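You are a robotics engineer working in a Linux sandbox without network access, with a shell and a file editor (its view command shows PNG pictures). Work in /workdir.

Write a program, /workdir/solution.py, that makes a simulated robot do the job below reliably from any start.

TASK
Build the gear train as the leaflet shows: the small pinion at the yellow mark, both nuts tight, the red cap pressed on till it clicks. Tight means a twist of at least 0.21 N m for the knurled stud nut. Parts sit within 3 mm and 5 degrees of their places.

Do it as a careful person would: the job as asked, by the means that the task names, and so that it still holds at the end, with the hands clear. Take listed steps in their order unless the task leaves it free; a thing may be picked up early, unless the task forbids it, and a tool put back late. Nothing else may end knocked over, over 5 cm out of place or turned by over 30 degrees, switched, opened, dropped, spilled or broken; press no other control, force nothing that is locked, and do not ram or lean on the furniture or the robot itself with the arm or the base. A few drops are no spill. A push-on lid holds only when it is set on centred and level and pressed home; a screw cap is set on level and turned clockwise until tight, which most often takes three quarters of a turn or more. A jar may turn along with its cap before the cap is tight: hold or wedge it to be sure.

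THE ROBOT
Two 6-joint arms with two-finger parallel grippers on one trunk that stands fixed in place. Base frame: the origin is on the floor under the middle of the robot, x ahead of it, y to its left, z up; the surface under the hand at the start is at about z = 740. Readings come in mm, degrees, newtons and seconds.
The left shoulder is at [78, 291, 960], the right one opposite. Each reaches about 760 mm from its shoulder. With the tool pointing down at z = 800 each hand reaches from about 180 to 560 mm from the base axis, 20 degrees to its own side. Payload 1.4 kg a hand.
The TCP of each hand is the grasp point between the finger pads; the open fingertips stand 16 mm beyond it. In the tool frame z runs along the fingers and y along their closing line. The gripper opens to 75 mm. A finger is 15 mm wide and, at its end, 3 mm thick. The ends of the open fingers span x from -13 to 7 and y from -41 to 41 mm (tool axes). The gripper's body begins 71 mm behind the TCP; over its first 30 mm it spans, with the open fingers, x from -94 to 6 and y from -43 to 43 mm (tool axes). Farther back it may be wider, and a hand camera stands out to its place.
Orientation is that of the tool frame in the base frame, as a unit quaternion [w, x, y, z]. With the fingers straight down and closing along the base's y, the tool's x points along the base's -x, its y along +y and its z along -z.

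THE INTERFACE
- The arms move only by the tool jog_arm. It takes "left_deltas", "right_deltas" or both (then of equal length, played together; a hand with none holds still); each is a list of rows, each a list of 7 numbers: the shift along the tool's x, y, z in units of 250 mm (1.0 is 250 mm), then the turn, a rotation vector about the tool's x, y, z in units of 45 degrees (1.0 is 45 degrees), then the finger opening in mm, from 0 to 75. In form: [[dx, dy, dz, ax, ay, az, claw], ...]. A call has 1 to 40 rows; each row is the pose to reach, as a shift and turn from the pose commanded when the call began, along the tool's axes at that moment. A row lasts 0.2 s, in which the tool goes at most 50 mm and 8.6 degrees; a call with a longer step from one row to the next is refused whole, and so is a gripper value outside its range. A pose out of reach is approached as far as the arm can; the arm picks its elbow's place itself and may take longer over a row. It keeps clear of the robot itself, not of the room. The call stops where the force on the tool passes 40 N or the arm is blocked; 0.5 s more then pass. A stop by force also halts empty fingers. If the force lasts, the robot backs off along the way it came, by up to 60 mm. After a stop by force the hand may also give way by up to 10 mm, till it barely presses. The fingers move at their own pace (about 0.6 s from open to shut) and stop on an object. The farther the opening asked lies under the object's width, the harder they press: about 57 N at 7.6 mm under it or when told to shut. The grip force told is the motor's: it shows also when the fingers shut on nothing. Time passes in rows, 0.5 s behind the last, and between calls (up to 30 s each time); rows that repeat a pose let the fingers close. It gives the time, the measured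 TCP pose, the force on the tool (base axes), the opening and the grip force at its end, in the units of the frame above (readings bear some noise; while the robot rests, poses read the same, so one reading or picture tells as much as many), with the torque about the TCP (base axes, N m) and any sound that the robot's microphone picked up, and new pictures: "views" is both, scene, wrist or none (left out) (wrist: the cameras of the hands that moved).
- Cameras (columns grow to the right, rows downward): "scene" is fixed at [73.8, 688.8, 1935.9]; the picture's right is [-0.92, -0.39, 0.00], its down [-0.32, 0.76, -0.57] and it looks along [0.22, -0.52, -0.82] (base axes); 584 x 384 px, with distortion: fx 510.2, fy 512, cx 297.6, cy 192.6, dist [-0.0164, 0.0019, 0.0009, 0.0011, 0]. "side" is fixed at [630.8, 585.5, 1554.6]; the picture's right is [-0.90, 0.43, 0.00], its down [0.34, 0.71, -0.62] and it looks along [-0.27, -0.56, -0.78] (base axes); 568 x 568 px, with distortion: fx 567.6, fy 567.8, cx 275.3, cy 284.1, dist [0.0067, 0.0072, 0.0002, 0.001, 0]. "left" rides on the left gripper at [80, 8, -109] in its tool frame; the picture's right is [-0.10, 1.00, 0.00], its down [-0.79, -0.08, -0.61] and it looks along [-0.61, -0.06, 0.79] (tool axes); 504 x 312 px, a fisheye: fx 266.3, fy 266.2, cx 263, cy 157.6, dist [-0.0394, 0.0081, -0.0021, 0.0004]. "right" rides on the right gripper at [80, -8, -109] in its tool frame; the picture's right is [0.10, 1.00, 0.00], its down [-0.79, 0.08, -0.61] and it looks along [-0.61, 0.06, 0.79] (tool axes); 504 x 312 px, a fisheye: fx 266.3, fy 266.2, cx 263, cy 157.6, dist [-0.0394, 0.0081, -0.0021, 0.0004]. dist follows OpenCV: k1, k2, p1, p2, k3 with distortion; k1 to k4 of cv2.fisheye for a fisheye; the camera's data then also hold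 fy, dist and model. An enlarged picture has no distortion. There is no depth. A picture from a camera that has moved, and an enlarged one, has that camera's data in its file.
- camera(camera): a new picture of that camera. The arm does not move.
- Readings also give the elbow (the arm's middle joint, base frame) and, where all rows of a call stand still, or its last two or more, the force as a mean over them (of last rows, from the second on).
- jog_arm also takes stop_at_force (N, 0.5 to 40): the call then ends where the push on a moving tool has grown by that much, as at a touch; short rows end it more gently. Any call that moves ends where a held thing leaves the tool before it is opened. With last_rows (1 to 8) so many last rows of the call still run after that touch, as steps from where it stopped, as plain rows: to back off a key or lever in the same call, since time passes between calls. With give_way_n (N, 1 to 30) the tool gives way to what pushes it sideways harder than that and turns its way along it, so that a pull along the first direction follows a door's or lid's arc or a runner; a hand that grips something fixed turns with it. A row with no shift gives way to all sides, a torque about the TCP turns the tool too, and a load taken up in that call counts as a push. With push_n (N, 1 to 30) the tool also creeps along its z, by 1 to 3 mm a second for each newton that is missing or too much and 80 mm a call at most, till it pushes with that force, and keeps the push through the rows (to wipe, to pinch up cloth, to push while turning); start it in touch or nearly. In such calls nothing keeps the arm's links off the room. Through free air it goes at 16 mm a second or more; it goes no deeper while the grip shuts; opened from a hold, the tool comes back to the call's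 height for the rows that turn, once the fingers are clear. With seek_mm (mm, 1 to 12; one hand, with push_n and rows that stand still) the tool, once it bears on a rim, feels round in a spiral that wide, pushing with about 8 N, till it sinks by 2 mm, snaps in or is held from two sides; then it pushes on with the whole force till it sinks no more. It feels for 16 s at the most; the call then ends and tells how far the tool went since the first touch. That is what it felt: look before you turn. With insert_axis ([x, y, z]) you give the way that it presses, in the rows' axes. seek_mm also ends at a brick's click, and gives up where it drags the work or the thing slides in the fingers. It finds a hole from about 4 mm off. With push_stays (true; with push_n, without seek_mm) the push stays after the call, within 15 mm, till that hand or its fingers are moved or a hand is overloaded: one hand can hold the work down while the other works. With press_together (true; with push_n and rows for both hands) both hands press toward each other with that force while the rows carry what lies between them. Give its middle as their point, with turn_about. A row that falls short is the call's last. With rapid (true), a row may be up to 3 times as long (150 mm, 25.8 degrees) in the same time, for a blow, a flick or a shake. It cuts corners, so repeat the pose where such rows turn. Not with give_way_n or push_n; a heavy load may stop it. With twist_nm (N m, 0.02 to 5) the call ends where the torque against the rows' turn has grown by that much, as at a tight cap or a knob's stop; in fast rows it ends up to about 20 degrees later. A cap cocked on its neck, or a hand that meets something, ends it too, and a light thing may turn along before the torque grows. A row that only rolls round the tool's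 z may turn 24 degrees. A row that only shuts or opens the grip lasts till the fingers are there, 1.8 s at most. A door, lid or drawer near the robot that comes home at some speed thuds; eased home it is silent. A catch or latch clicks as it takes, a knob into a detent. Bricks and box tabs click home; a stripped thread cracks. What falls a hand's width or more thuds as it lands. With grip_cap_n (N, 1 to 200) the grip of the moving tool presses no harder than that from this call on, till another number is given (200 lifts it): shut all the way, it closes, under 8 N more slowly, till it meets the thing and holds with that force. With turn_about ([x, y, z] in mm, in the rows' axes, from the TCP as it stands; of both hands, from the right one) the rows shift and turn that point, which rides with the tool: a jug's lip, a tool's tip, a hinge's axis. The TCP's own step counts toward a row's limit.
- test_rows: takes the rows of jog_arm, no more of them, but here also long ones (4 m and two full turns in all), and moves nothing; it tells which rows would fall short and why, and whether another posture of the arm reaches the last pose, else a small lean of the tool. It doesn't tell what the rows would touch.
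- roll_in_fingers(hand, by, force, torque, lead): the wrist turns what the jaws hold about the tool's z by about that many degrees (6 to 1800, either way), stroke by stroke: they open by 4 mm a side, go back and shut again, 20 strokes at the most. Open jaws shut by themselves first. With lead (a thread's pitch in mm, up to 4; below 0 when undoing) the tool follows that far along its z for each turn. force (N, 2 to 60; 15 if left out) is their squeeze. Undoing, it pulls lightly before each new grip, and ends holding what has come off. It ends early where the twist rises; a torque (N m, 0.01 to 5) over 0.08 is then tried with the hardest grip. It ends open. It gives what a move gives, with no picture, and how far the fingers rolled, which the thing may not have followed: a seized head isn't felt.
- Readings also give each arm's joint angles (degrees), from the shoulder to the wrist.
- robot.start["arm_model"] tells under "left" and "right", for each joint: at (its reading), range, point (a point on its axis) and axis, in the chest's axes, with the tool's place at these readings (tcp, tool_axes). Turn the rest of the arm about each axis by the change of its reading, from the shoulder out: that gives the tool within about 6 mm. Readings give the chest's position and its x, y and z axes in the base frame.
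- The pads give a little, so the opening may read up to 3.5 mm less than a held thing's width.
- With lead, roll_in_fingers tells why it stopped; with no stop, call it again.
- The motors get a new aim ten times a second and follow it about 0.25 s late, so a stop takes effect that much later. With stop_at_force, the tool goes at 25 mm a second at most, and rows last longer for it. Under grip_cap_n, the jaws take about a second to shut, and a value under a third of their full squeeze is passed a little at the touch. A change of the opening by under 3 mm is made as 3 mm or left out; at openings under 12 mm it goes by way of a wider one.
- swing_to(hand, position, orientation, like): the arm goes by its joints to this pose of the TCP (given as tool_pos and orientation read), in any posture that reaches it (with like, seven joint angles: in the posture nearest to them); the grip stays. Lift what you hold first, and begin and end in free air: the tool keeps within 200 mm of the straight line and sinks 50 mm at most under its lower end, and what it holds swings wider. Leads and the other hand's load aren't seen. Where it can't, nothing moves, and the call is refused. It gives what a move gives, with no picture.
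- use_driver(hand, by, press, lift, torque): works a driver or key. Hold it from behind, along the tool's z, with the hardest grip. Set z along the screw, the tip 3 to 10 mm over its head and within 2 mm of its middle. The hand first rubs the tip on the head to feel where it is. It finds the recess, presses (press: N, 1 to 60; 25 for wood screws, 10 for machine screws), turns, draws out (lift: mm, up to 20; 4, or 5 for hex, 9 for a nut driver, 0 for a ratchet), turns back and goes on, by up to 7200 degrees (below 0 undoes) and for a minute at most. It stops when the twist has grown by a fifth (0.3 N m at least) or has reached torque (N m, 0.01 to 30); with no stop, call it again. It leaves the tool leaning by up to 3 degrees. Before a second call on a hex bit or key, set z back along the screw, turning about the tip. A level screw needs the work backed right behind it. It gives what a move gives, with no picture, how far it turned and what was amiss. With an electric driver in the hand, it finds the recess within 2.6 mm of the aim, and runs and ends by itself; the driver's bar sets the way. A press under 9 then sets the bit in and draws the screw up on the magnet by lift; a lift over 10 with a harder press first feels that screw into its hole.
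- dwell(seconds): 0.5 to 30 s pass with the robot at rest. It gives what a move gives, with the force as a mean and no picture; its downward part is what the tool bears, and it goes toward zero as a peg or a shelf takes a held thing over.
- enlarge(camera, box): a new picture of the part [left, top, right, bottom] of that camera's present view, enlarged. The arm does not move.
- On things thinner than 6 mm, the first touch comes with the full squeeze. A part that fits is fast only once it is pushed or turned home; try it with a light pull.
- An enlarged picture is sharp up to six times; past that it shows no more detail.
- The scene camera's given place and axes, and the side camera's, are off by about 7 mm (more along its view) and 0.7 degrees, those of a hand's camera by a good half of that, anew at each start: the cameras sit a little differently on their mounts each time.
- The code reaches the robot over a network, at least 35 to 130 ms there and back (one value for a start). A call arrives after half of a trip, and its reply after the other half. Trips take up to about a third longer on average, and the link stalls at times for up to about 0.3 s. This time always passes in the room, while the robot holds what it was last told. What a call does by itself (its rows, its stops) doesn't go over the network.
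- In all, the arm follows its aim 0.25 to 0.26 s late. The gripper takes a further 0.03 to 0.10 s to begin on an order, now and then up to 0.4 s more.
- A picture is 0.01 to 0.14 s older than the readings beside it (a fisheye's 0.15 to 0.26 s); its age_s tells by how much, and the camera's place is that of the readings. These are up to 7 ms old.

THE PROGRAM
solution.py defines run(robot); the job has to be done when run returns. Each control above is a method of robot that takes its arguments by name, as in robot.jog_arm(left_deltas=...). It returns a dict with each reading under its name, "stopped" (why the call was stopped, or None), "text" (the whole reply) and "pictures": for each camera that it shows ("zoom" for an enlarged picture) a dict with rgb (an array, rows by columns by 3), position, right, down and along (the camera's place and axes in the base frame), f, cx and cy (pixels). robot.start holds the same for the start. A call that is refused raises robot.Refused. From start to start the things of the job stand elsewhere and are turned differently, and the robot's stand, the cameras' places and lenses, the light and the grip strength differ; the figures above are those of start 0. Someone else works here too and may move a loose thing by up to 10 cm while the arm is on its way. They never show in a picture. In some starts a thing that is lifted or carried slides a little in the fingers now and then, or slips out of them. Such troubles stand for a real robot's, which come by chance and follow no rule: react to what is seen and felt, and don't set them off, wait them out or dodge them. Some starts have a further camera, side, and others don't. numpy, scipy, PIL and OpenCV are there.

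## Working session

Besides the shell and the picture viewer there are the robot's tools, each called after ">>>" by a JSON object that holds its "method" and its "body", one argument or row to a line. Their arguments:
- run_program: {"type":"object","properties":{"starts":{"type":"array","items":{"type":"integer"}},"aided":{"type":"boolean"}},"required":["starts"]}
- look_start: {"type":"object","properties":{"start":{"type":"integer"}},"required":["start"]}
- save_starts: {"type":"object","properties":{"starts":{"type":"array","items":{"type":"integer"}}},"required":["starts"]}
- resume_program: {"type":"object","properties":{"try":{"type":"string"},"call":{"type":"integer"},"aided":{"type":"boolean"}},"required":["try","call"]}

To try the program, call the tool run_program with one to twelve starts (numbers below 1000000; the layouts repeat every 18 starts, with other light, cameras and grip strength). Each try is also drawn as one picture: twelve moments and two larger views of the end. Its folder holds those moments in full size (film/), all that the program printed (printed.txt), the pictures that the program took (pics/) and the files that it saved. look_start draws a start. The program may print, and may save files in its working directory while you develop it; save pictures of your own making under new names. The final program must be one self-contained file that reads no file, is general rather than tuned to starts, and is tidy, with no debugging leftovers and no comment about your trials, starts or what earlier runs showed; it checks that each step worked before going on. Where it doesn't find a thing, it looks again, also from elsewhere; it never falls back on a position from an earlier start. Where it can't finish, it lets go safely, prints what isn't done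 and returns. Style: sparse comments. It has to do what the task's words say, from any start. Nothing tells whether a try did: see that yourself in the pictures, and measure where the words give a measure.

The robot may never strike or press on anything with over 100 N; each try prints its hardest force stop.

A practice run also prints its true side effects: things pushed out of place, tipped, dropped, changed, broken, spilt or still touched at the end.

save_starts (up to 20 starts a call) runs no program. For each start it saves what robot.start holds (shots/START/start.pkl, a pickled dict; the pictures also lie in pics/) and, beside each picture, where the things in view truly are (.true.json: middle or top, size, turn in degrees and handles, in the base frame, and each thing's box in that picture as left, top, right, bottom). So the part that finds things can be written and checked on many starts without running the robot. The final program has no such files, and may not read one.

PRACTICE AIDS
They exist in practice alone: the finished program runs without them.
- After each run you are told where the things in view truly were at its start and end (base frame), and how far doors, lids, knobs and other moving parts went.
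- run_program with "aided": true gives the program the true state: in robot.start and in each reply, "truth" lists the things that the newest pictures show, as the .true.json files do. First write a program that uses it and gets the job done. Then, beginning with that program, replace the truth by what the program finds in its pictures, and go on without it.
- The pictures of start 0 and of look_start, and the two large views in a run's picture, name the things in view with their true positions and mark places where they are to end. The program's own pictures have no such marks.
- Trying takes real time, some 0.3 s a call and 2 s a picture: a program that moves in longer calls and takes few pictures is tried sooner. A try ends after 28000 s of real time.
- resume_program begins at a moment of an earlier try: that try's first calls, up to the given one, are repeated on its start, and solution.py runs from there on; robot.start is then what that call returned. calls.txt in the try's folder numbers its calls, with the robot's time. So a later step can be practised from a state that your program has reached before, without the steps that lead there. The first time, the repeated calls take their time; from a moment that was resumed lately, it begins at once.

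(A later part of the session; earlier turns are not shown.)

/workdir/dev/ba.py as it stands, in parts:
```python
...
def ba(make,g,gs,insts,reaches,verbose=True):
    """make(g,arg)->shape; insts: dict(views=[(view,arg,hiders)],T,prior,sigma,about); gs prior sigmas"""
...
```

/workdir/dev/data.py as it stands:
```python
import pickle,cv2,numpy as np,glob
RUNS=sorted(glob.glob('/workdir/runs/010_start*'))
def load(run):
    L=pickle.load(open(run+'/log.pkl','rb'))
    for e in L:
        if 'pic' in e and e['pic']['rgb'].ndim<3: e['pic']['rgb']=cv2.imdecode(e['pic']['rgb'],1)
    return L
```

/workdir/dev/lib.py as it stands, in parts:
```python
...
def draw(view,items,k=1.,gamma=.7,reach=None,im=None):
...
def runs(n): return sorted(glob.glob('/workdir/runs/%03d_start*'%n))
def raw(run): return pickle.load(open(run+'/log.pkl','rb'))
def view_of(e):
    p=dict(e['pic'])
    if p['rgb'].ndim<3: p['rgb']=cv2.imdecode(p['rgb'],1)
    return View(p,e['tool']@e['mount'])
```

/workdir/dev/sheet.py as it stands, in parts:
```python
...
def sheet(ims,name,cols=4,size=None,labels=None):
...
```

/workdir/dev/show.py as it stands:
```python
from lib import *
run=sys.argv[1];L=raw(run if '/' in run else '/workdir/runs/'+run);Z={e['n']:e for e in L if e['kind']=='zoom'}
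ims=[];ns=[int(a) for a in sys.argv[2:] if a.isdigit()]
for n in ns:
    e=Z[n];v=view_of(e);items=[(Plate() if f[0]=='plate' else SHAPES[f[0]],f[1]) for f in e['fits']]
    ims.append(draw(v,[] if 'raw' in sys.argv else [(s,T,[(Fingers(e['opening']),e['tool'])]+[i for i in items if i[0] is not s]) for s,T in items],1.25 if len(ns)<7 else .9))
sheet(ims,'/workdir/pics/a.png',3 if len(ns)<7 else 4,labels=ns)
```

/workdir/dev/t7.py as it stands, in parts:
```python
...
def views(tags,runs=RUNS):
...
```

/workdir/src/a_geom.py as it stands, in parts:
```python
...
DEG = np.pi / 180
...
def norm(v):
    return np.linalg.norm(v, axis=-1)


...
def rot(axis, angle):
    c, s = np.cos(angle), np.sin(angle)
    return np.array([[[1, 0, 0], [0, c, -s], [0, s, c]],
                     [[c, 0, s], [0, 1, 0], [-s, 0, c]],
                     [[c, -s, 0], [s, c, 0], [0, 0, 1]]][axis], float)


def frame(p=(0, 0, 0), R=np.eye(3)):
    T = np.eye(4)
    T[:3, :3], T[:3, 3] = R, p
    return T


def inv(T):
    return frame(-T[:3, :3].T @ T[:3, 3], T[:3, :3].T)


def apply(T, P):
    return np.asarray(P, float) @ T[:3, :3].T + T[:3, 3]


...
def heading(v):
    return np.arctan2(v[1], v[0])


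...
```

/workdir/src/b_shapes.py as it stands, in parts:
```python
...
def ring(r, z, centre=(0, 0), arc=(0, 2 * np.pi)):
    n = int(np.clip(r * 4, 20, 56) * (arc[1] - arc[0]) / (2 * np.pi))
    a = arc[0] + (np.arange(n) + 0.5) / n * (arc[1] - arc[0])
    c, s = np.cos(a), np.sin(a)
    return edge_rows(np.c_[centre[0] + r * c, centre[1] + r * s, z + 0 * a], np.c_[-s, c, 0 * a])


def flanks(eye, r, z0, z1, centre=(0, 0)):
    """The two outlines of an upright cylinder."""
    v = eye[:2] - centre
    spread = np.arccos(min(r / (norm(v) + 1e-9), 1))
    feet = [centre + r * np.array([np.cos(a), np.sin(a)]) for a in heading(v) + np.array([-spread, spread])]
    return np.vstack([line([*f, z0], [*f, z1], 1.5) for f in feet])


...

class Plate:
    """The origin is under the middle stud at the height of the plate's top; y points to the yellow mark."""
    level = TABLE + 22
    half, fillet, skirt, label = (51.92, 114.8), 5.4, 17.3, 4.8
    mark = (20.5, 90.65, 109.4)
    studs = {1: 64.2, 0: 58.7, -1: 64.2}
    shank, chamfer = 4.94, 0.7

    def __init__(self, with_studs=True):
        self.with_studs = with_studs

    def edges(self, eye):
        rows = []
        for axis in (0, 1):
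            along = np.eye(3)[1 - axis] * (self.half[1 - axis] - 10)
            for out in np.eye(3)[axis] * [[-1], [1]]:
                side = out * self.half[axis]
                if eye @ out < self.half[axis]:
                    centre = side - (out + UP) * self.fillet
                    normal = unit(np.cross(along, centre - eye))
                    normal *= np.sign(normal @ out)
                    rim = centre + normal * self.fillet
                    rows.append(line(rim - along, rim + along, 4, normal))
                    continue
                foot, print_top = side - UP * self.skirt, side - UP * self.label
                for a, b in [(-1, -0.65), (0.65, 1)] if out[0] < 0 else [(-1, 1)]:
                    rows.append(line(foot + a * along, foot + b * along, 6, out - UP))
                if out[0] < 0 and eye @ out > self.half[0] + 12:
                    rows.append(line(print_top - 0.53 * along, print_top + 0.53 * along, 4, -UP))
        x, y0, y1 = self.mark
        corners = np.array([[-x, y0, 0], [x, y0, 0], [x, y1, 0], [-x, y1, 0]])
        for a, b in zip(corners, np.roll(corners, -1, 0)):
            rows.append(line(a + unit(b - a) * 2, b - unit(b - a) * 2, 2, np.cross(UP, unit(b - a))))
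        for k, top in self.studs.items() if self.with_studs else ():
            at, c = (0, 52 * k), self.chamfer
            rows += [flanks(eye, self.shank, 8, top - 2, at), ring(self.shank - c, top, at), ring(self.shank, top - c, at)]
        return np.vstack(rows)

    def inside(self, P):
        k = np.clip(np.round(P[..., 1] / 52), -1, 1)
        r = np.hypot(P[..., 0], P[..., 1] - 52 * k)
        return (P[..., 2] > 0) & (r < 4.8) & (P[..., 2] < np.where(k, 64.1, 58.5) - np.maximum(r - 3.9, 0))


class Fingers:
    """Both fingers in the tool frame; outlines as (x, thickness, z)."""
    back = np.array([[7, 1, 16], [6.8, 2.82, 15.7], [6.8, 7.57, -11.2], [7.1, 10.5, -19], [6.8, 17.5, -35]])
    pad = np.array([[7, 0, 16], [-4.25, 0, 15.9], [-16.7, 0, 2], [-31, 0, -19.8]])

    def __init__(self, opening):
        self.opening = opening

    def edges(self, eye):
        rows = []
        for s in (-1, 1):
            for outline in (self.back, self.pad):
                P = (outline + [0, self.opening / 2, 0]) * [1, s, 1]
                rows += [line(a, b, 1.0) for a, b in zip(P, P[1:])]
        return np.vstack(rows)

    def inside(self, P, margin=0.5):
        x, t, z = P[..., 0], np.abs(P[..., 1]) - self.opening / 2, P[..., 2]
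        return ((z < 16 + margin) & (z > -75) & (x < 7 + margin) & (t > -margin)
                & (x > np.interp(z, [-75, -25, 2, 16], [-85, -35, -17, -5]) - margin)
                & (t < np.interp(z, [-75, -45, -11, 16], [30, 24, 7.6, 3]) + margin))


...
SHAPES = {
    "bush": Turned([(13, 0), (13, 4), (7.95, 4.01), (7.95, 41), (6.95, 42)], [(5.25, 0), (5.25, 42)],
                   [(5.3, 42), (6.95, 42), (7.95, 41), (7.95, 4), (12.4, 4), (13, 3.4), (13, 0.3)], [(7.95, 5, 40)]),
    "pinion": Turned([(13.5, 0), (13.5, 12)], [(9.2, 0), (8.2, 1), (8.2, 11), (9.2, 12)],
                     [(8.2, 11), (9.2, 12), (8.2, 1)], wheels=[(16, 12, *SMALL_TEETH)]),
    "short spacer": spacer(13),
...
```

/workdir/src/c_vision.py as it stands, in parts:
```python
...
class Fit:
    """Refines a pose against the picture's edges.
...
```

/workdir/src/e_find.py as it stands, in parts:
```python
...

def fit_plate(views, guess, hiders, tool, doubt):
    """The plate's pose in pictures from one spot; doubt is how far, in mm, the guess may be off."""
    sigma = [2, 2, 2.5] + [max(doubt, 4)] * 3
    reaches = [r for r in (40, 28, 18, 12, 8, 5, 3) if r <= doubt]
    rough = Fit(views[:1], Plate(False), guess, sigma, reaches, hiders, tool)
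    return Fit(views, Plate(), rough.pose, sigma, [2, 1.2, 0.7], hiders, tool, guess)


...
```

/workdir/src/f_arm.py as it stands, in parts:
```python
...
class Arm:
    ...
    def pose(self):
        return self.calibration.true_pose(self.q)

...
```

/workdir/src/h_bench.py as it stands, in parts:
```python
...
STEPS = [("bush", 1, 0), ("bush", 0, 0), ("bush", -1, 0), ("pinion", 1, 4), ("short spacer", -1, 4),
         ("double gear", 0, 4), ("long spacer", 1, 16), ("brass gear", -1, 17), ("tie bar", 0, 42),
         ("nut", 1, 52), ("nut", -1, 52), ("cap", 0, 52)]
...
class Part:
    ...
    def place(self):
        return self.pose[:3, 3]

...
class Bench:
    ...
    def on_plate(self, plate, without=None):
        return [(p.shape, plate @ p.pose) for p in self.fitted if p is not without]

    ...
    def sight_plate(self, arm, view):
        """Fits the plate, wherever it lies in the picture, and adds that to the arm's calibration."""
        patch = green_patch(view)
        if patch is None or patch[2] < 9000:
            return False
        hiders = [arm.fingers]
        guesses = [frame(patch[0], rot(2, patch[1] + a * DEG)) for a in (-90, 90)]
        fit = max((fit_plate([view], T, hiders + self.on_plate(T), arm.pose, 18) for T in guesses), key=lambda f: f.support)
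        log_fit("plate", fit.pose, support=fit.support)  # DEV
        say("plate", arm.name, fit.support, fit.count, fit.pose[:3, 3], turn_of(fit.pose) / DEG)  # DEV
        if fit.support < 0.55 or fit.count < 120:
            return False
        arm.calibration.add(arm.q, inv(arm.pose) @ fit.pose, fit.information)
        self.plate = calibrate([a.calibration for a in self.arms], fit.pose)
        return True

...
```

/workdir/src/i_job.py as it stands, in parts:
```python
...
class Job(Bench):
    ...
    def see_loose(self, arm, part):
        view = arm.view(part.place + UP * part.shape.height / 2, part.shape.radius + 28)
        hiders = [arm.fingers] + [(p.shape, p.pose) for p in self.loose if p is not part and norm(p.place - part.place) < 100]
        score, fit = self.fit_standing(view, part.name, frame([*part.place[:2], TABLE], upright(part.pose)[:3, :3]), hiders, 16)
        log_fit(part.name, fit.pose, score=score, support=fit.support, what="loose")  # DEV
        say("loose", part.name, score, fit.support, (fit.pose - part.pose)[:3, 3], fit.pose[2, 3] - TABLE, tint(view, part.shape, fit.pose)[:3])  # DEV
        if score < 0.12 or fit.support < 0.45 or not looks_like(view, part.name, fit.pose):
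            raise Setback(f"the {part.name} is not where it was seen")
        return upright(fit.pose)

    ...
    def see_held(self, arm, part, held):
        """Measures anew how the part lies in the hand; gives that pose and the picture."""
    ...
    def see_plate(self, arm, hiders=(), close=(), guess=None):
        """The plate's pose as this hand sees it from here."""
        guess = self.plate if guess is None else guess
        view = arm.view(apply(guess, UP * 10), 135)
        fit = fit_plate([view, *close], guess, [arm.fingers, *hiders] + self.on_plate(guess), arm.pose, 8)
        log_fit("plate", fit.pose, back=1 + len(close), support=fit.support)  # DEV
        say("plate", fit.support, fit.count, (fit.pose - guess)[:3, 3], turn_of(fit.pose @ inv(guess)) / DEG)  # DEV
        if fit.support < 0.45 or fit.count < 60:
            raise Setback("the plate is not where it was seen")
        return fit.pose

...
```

View /workdir/pics/a.png

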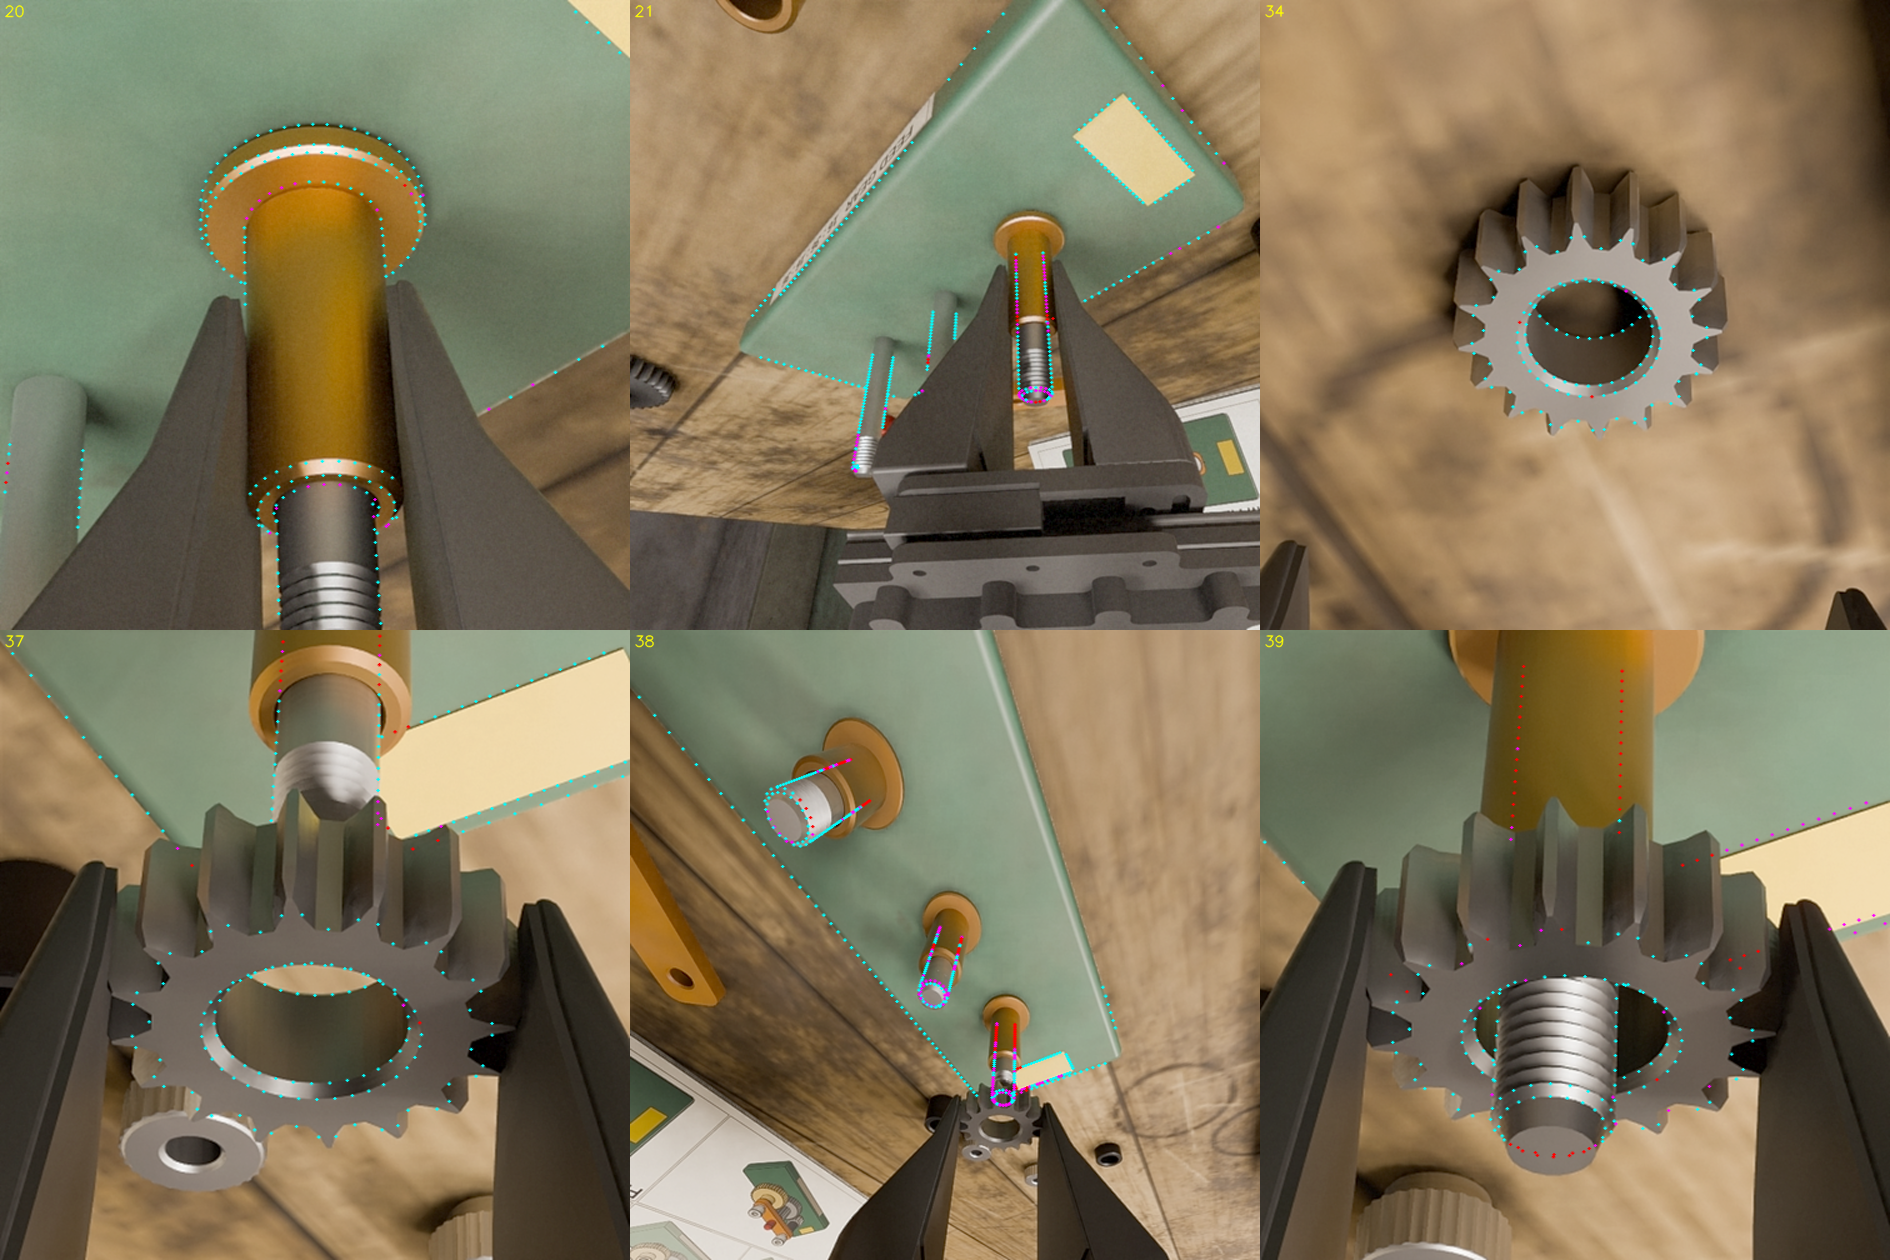

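```bash
cd /workdir && cat dev/ba.py dev/t5.py; python dev/show.py 013_start30 $(grep -h "SEATED pinion" runs/013_start30/trace.txt | awk '{n=substr($3,2); print n-1}') 14 15 raw
```

```text
from lib import *
def ba(make,g,gs,insts,reaches,verbose=True):
    """make(g,arg)->shape; insts: dict(views=[(view,arg,hiders)],T,prior,sigma,about); gs prior sigmas"""
    g=np.array(g,float);g0=g.copy();gs=np.array(gs,float);m=len(g)
    for reach in reaches:
        H=np.diag(1/gs**2);b=H@(g-g0);back=[];R=[]
        for I in insts:
            S=np.diag(1/(np.array(I['sigma'])*np.repeat([DEG,1],3))**2);about=I['about'];T=I['T']
            off=inv(about)@T@inv(I['prior'])@about;off=np.r_[turn_of(off),off[:3,3]]
            A=S.copy();c=S@off;B=np.zeros((6,m));sup=[]
            for v,arg,hid in I['views']:
                sh=make(g,arg);eye=apply(inv(T),v.camera[:3,3]);E=sh.edges(eye)
                own=[] if isinstance(sh,Fingers) else [(sh,T)]
                keep=v.shows(v.project(apply(T,E[:,:3])))&~hidden(apply(T,E[:,:3]),v.camera[:3,3],own+list(hid))
                if keep.sum()<5: continue
                px,n,good=find_edges(v,E[keep],T,reach)
                f=Fit.__new__(Fit);f.pose=T
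                r,J,sc,good=f.rows(about,v,E[keep],px,n,good)
                G=np.zeros((len(r),m))
                for k in range(m):
                    for eps in (1e-4,-1e-4):
                        E2=make(g+np.eye(m)[k]*eps,arg).edges(eye)
                        if len(E2)==len(E): G[:,k]=(((v.project(apply(T,E2[keep,:3]))-px)*n).sum(1)-r)/eps;break
                sp=np.maximum(.6,sc*reach/3);w=good/(1+(r/sp)**2)**2/np.maximum(sp,.15*sc)**2/4
                A+=J.T@(J*w[:,None]);B+=J.T@(G*w[:,None]);c+=J.T@(w*r);H+=G.T@(G*w[:,None]);b+=G.T@(w*r)
                sup.append(good&(np.abs(r)<np.maximum(.9,.25*sc)));R.append(np.abs(r/sc)[good])
            I['support']=np.mean(np.concatenate(sup)) if sup else 0
            Ai=np.linalg.inv(A);H-=B.T@Ai@B;b-=B.T@Ai@c;back.append((Ai,B,c))
        d=-np.linalg.solve(H,b);g=g+d
        for I,(Ai,B,c) in zip(insts,back):
            e=-Ai@(c+B@d);I['T']=I['about']@frame(e[3:],turn(e[:3]))@inv(I['about'])@I['T']
        if verbose: print(reach,'med %.3f sup %.2f'%(np.median(np.concatenate(R)),np.mean([I['support'] for I in insts])),end=' | ')
    if verbose: print()
    return g,np.sqrt(np.diag(np.linalg.inv(H)))
from ba import *
insts=pickle.load(open('dev/plates.pkl','rb'))
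for I in insts: v=I['views'][0][0];v.log=np.log(v.rgb.astype(np.float32)+16)
def make(g,_):
    s=Plate();s.half=(g[0],g[1]);s.fillet,s.skirt,s.label=g[2:5];s.mark=g[5:8];s.studs={1:g[8],0:g[9],-1:g[8]};s.shank,s.chamfer=g[10:12];return s
for I in insts:
    if I['support']<.6:
        v,_,hid=I['views'][0]
        f=Fit([v],Plate(False),I['prior'],I['sigma'],[50,40,30,25,18,12,8,5,3],hid,about=I['about'])
        f=Fit([v],Plate(),f.pose,I['sigma'],[3,2,1,.6],hid,about=I['about'],prior=I['prior']);I['T'],I['support']=f.pose,f.support;print('%.2f'%f.support,end=' ')
good=[I for I in insts if I['support']>.6]
g,sd=ba(make,[51.93,114.9,5.3,19,5,20.5,90.75,109.5,64.3,58.7,4.95,1],[1,1,2,2,2,1,1,1,2,2,.3,.5],good,[2,2,1,1,.6,.6,.6,.4])
print(g,sd)
for I in insts: I['views'][0][0].cache={};I['views'][0][0].log=None
pickle.dump(insts,open('dev/plates2.pkl','wb'))
```

View /workdir/pics/a.png

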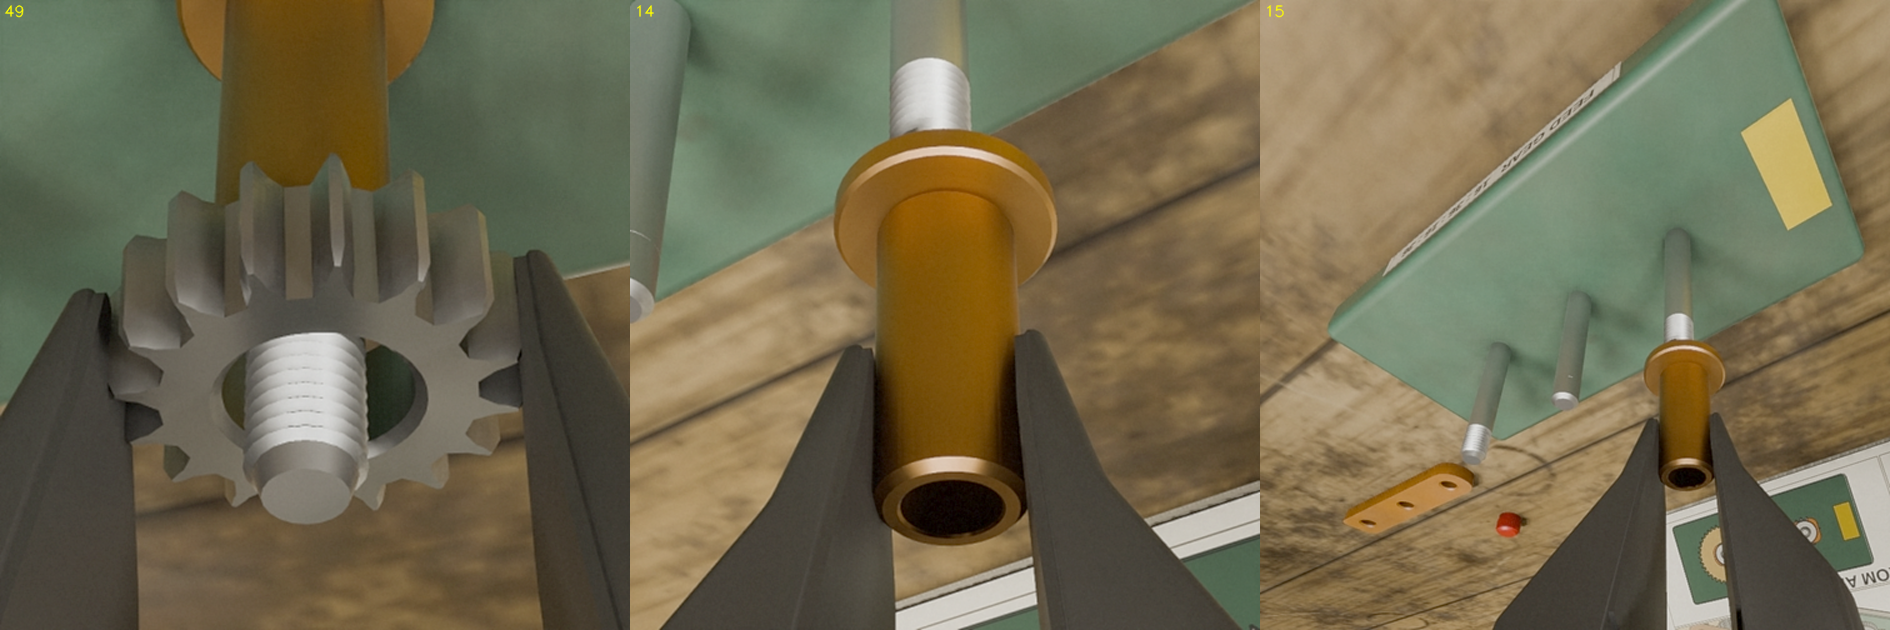

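```bash
cd /workdir && python - <<'E'
s=open('src/b_shapes.py').read()
s=s.replace('''    studs = {1: 64.2, 0: 58.7, -1: 64.2}
    shank, chamfer = 4.94, 0.7
''','''    studs = {1: 66.0, 0: 60.0, -1: 66.0}
    shank, tips = 4.95, {1: (3.4, 4.6, 3.0), 0: (3.6, 4.95, 2.0)}
''')
s=s.replace('''            at, c = (0, 52 * k), self.chamfer
            rows += [flanks(eye, self.shank, 8, top - 2, at), ring(self.shank - c, top, at), ring(self.shank, top - c, at)]
''','''            at, (face, cone, length) = (0, 52 * k), self.tips[abs(k)]
            rows += [flanks(eye, self.shank, 8, top - 5, at), ring(face, top, at), ring(cone, top - length, at)]
''')
s=s.replace('''        return (P[..., 2] > 0) & (r < 4.8) & (P[..., 2] < np.where(k, 64.1, 58.5) - np.maximum(r - 3.9, 0))''','''        depth = np.where(k, self.studs[1], self.studs[0]) - 0.1 - P[..., 2]
        return (P[..., 2] > 0) & (depth > 0) & (r < np.minimum(3.1 + 0.38 * depth, 4.8))''')
open('src/b_shapes.py','w').write(s)
E
cat > dev/t22.py <<'E'
from ba import *
class Comp:
    def __init__(s,g,arg):
        p=Plate();p.half=(g[0],g[1]);p.fillet,p.skirt,p.label=g[2:5];p.mark=g[5:8];p.studs={1:g[8],0:g[9],-1:g[8]};p.shank=g[10];p.tips={1:g[11:14],0:g[14:17]}
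        s.p=p;s.b=[frame([0,52*k,g[17]]) for k in arg]
    def edges(s,eye):
        rows=[s.p.edges(eye)]
        for T in s.b:
            E=SHAPES['bush'].edges(eye-T[:3,3]).copy();E[:,:3]+=T[:3,3];rows.append(E)
        return np.vstack(rows)
    def inside(s,P):
        o=s.p.inside(P)
        for T in s.b: o=o|SHAPES['bush'].inside(P-T[:3,3])
        return o
insts=[]
for r in runs(13):
    L=raw(r);Z=[e for e in L if e['kind']=='zoom'];nb=-1;last=None
    for i,e in enumerate(Z):
        w=[f[2].get('what') for f in e['fits']]
        if 'loose' in w: nb+=1
        if not e['fits'] or e['fits'][0][0]!='plate': continue
        T=e['fits'][0][1];hid=[(Fingers(e['opening']),e['tool'])];vs=[e]
        if nb>=0:
            f=Z[i-1]['fits'][0];hid.append((SHAPES[f[0]],f[1]));vs.append(Z[i-1])
            if last is not None and norm((last-e['tool'])[:3,3])<10: continue
        last=e['tool']
        insts.append(dict(views=[(view_of(x),[1,0,-1][:max(nb,0)],hid) for x in vs],T=T,prior=T,sigma=[2,2,2,8,8,8],about=e['tool']))
print(len(insts))
g,sd=ba(Comp,[51.92,114.8,5.4,17.3,4.8,20.5,90.65,109.4,66,60,4.95,3.4,4.6,3,3.6,4.95,2,0],[1,1,2,2,2,1,1,1,1,2,.3,.5,.5,1,.5,.3,1,1],insts,[1,1,1,.6,.6,.6,.4,.4])
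print(g,sd)
ims=[]
for I in insts[-3:]:
    for v,arg,hid in I['views']: ims.append(draw(v,[(Comp(g,arg),I['T'],hid)],1.25,reach=.4))
sheet(ims,'pics/a.png',3)
E
python dev/t22.py
```

```text
69
1 med 0.185 sup 0.73 | 1 med 0.171 sup 0.74 | 1 med 0.163 sup 0.75 | 0.6 med 0.156 sup 0.76 | 0.6 med 0.150 sup 0.77 | 0.6 med 0.146 sup 0.77 | 0.4 med 0.144 sup 0.77 | 0.4 med 0.142 sup 0.77 | 
[ 51.93 114.62   5.72  16.8    4.26  20.5   90.52 109.28  65.94  60.92   4.96   3.43   4.97   2.96   3.4    4.87   1.8   -0.35] [0.03 0.04 0.11 0.19 0.14 0.03 0.03 0.03 0.06 0.07 0.01 0.01 0.02 0.04 0.02 0.03 0.07 0.05]
```

View /workdir/pics/a.png

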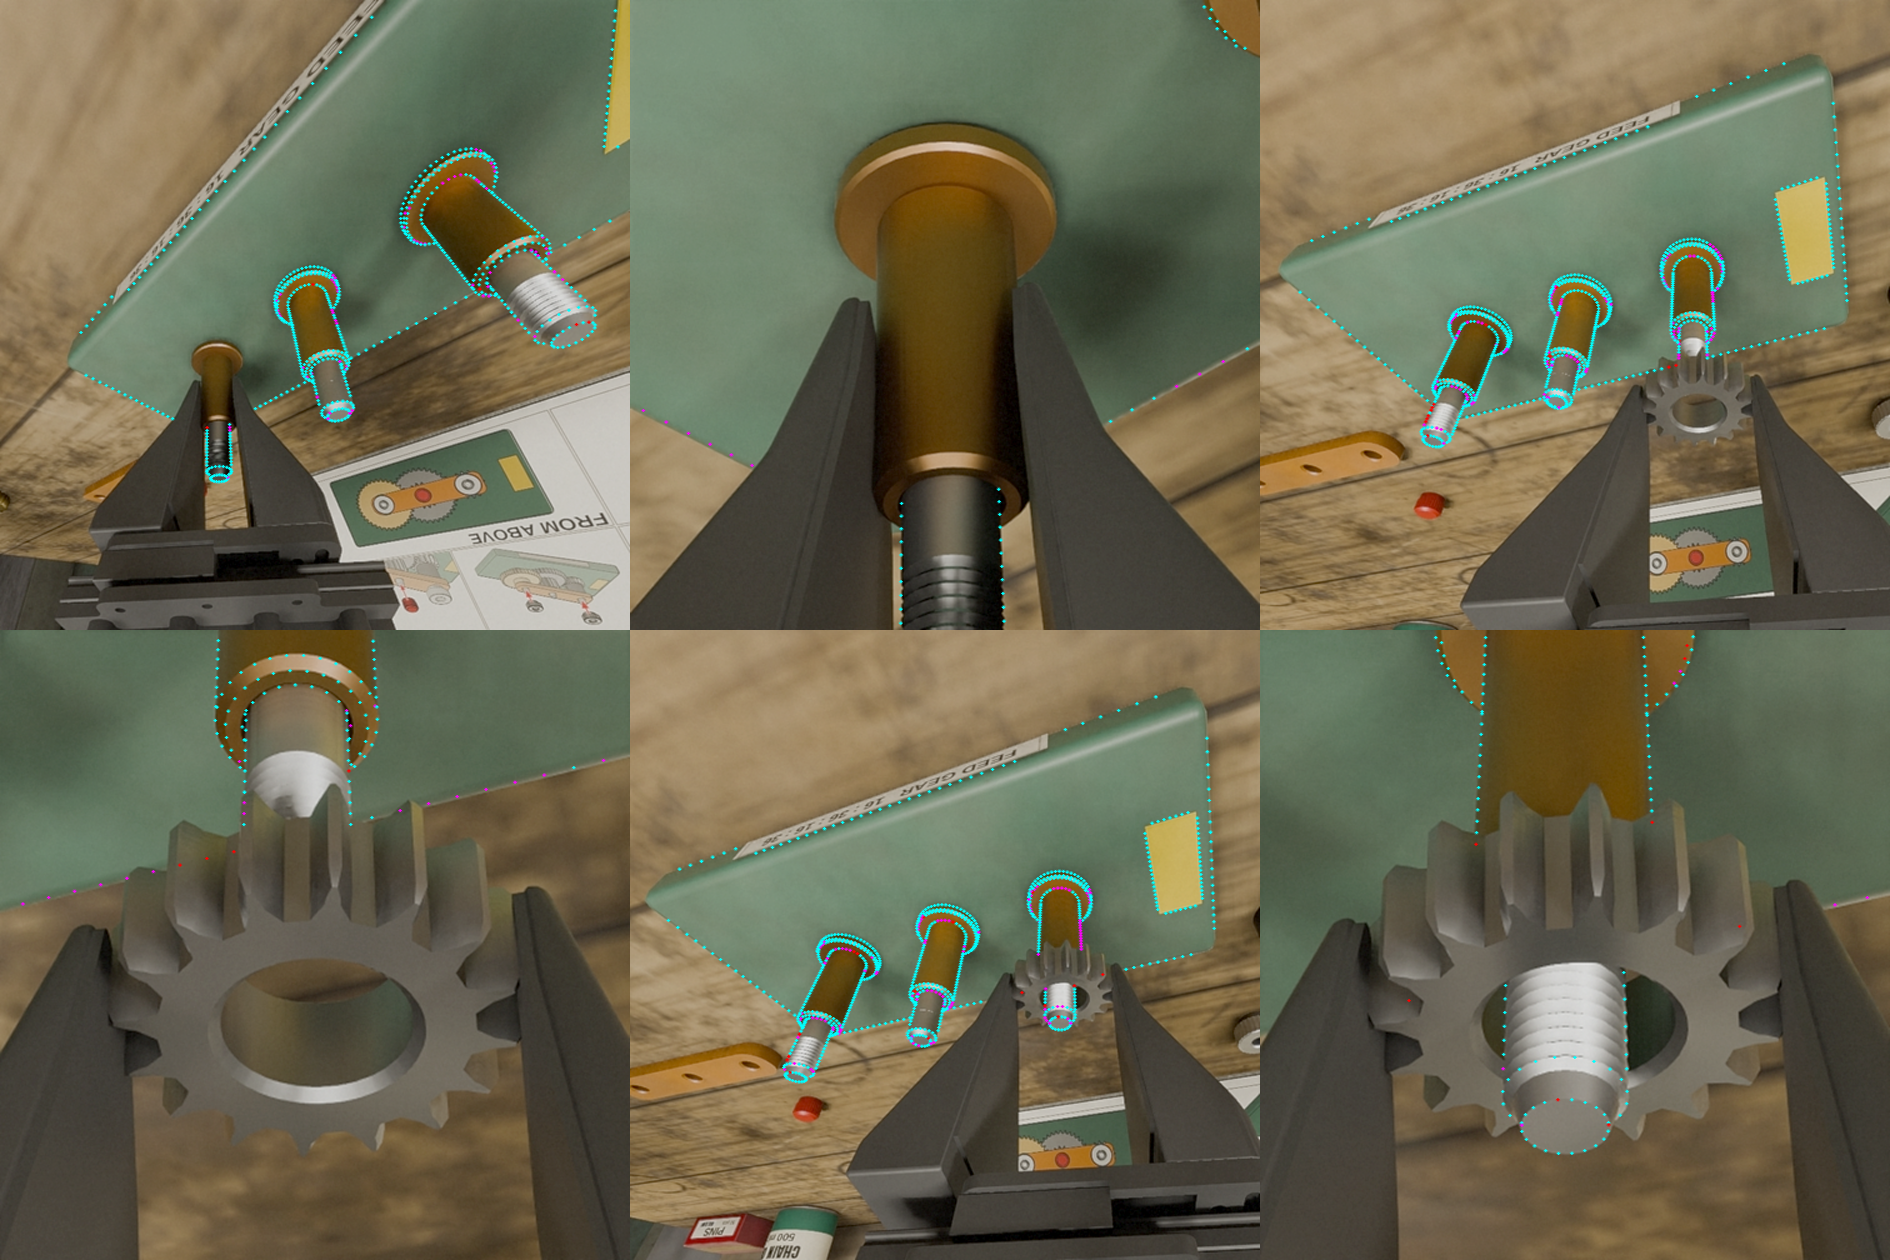

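```bash
cd /workdir && python - <<'E'
s=open('src/b_shapes.py').read()
i,j=s.index('class Plate:'),s.index('class Fingers:')
p=s[i:j]
p=p.replace('''    half, fillet, skirt, label = (51.92, 114.8), 5.4, 17.3, 4.8
    mark = (20.5, 90.65, 109.4)
    studs = {1: 66.0, 0: 60.0, -1: 66.0}
    shank, tips = 4.95, {1: (3.4, 4.6, 3.0), 0: (3.6, 4.95, 2.0)}

    def __init__(self, with_studs=True):
        self.with_studs = with_studs
''','''    half, fillet, skirt, label = (51.95, 114.7), 5.4, 16.8, 4.2
    mark = (20.5, 90.55, 109.3, 0.25)
    studs = {1: 66.1, 0: 61.1, -1: 66.1}
    shank, tips = 4.96, {1: (3.43, 4.75, 2.3), 0: (3.4, 4.9, 1.8)}

    def __init__(self, fitted=(), with_studs=True):
        self.fitted, self.with_studs = fitted, with_studs
''')
p=p.replace('''        x, y0, y1 = self.mark
        corners = np.array([[-x, y0, 0], [x, y0, 0], [x, y1, 0], [-x, y1, 0]])''','''        x, y0, y1, z = self.mark
        corners = np.array([[-x, y0, z], [x, y0, z], [x, y1, z], [-x, y1, z]])''')
p=p.replace('''        return np.vstack(rows)

    def inside''','''        for part in self.fitted if self.with_studs else ():
            if part.name == "bush":
                rows.append(part.shape.edges(eye - part.place)[::2] + np.r_[part.place, np.zeros(6)])
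        return np.vstack(rows)

    def inside''')
p=p.replace('''        return (P[..., 2] > 0) & (depth > 0) & (r < np.minimum(3.1 + 0.38 * depth, 4.8))''','''        hit = (P[..., 2] > 0) & (depth > 0) & (r < np.minimum(3.1 + 0.5 * depth, 4.8))
        for part in self.fitted:
            near = (P[..., 2] < part.place[2] + part.shape.height) & (np.abs(P[..., 1] - part.place[1]) < part.shape.radius)
            hit[near] |= part.shape.inside(apply(inv(part.pose), P[near]))
        return hit''')
s=s[:i]+p+s[j:]
open('src/b_shapes.py','w').write(s)
s=open('src/e_find.py').read()
s=s.replace('def fit_plate(views, guess, hiders, tool, doubt):','def fit_plate(views, guess, fitted, hiders, tool, doubt):').replace('Plate(False), guess','Plate(fitted, False), guess').replace('Fit(views, Plate(), rough','Fit(views, Plate(fitted), rough')
open('src/e_find.py','w').write(s)
s=open('src/h_bench.py').read()
s=s.replace('''        hiders = [arm.fingers]
        guesses''','''        guesses''').replace("fit_plate([view], T, hiders + self.on_plate(T), arm.pose, 18)","fit_plate([view], T, self.fitted, [arm.fingers], arm.pose, 18)")
open('src/h_bench.py','w').write(s)
s=open('src/i_job.py').read()
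s=s.replace("guess, [arm.fingers, *hiders] + self.on_plate(guess), arm.pose, 8)","guess, self.fitted, [arm.fingers, *hiders], arm.pose, 8)")
open('src/i_job.py','w').write(s)
E
cat >> dev/lib.py <<'E'
def say(*a): pass
def log_fit(*a,**k): pass
class FakeArm:
    def __init__(s,e,views): s.pose=e['tool'];s.opening=e['opening'];s.views=list(views);s.fingers=(Fingers(s.opening),s.pose)
    def view(s,*a): return view_of(s.views.pop(0))
E
cat > dev/t23.py <<'E'
from lib import *
for r in runs(13):
    L=raw(r);Z=[e for e in L if e['kind']=='zoom'];nb=-1;J=Job.__new__(Job);J.loose=[]
    groups=[]
    for i,e in enumerate(Z):
        if not e['fits']: continue
        w=e['fits'][0][2].get('what')
        if w=='loose': groups.append([e])
        if w=='held': groups[-1].append((e,Z[i+1]))
    for nb,g in enumerate(groups):
        if len(g)<2: continue
        J.fitted=[Part('bush',frame([0,52*k,0])) for k in [1,0,-1][:nb]]
        name,T,_=g[0]['fits'][0];part=Part(name,T);t=time.time()
        lz=J.see_loose(FakeArm(g[0],[g[0]]),part)
        out=[]
        for e,w in (g[1],g[-2],g[-1]):
            a=FakeArm(e,[e,w]);held,close=J.see_held(a,part,inv(e['tool'])@e['fits'][0][1]);pl=J.see_plate(a,[(part.shape,a.pose@held)],[close],w['fits'][0][1])
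            off=inv(pl@frame([0,52*STEPS[nb][1],STEPS[nb][2]]))@a.pose@held;fw=rot(2,heading(-a.pose[:,0]))
            out.append(held[:3,3])
        print(r[-2:],name,'loose z %.1f'%(lz[2,3]-741.8),'held',*out,'seated',fw.T@off[:3,3],fw.T@off[:3,2]/DEG*[1,1,0],'%.1fs'%(time.time()-t))
E
python dev/t23.py
```

```text
19 bush loose z -0.6 held [ 8.2   0.06 38.58] [ 8.16  0.03 38.63] [ 8.38 -0.04 38.35] seated [-0.3  -0.03  0.21] [-0.04  0.41  0.  ] 0.3s
19 bush loose z -1.4 held [ 2.97  0.21 38.26] [ 2.98  0.22 38.27] [ 3.    0.18 38.39] seated [-0.38  0.07  0.36] [0.31 0.28 0.  ] 0.3s
23 bush loose z -0.1 held [ 6.2 -0.  35.9] [ 6.2  -0.01 35.96] [ 6.22  0.03 35.85] seated [-0.25  0.09  0.35] [0.13 0.07 0.  ] 0.3s
23 bush loose z -0.3 held [ 7.39  0.14 36.98] [ 7.39  0.14 36.98] [ 7.49  0.11 36.8 ] seated [-0.26  0.11  0.26] [0.24 0.27 0.  ] 0.3s
23 bush loose z -1.1 held [ 4.49 -0.   37.39] [ 4.39 -0.02 37.68] [ 4.5  -0.   37.53] seated [-0.02  0.09  0.29] [0.03 0.15 0.  ] 0.3s
23 pinion loose z -1.4 held [-0.01  0.16 18.72] [-0.03  0.17 18.77] [ 0.32  0.09 18.23] seated [ 1.3   1.32 37.51] [3.77 0.93 0.  ] 0.3s
25 bush loose z -0.3 held [ 7.88 -0.08 36.64] [ 7.88 -0.05 36.56] [ 7.9   0.01 36.53] seated [-0.2   0.05  0.2 ] [0.15 0.26 0.  ] 0.3s
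25 bush loose z -1.6 held [ 8.82 -0.01 37.85] [ 8.83  0.02 37.83] [ 8.84  0.06 37.71] seated [-0.28  0.01  0.52] [0.13 0.28 0.  ] 0.3s
25 bush loose z -0.8 held [ 7.5   0.1  37.54] [ 7.51  0.16 37.43] [ 7.49  0.14 37.43] seated [-0.96 -0.26  0.68] [0.35 0.44 0.  ] 0.3s
25 pinion loose z -0.9 held [ 0.37 -0.03 18.95] [ 0.37 -0.03 18.95] [ 0.61 -0.05 18.74] seated [ 1.21  0.88 37.71] [2.44 0.1  0.  ] 0.3s
30 bush loose z -1.0 held [10.27  0.15 39.31] [10.32  0.16 39.13] [ 9.87  0.17 39.41] seated [-0.09 -0.06  0.12] [0.39 0.27 0.  ] 0.3s
30 bush loose z -1.2 held [ 6.88  0.22 36.9 ] [ 6.88  0.2  36.98] [ 6.8  0.2 36.9] seated [-0.16  0.11  0.35] [0.2  0.22 0.  ] 0.3s
30 bush loose z -1.0 held [ 6.51  0.04 36.58] [ 6.52  0.04 36.58] [ 6.41  0.08 36.62] seated [-0.18 -0.01  0.32] [0.31 0.26 0.  ] 0.3s
30 pinion loose z -0.9 held [ 1.26  0.04 20.73] [ 1.23  0.07 20.7 ] [ 1.7   0.04 20.16] seated [ 2.47  0.7  37.62] [3.78 0.54 0.  ] 0.3s
```

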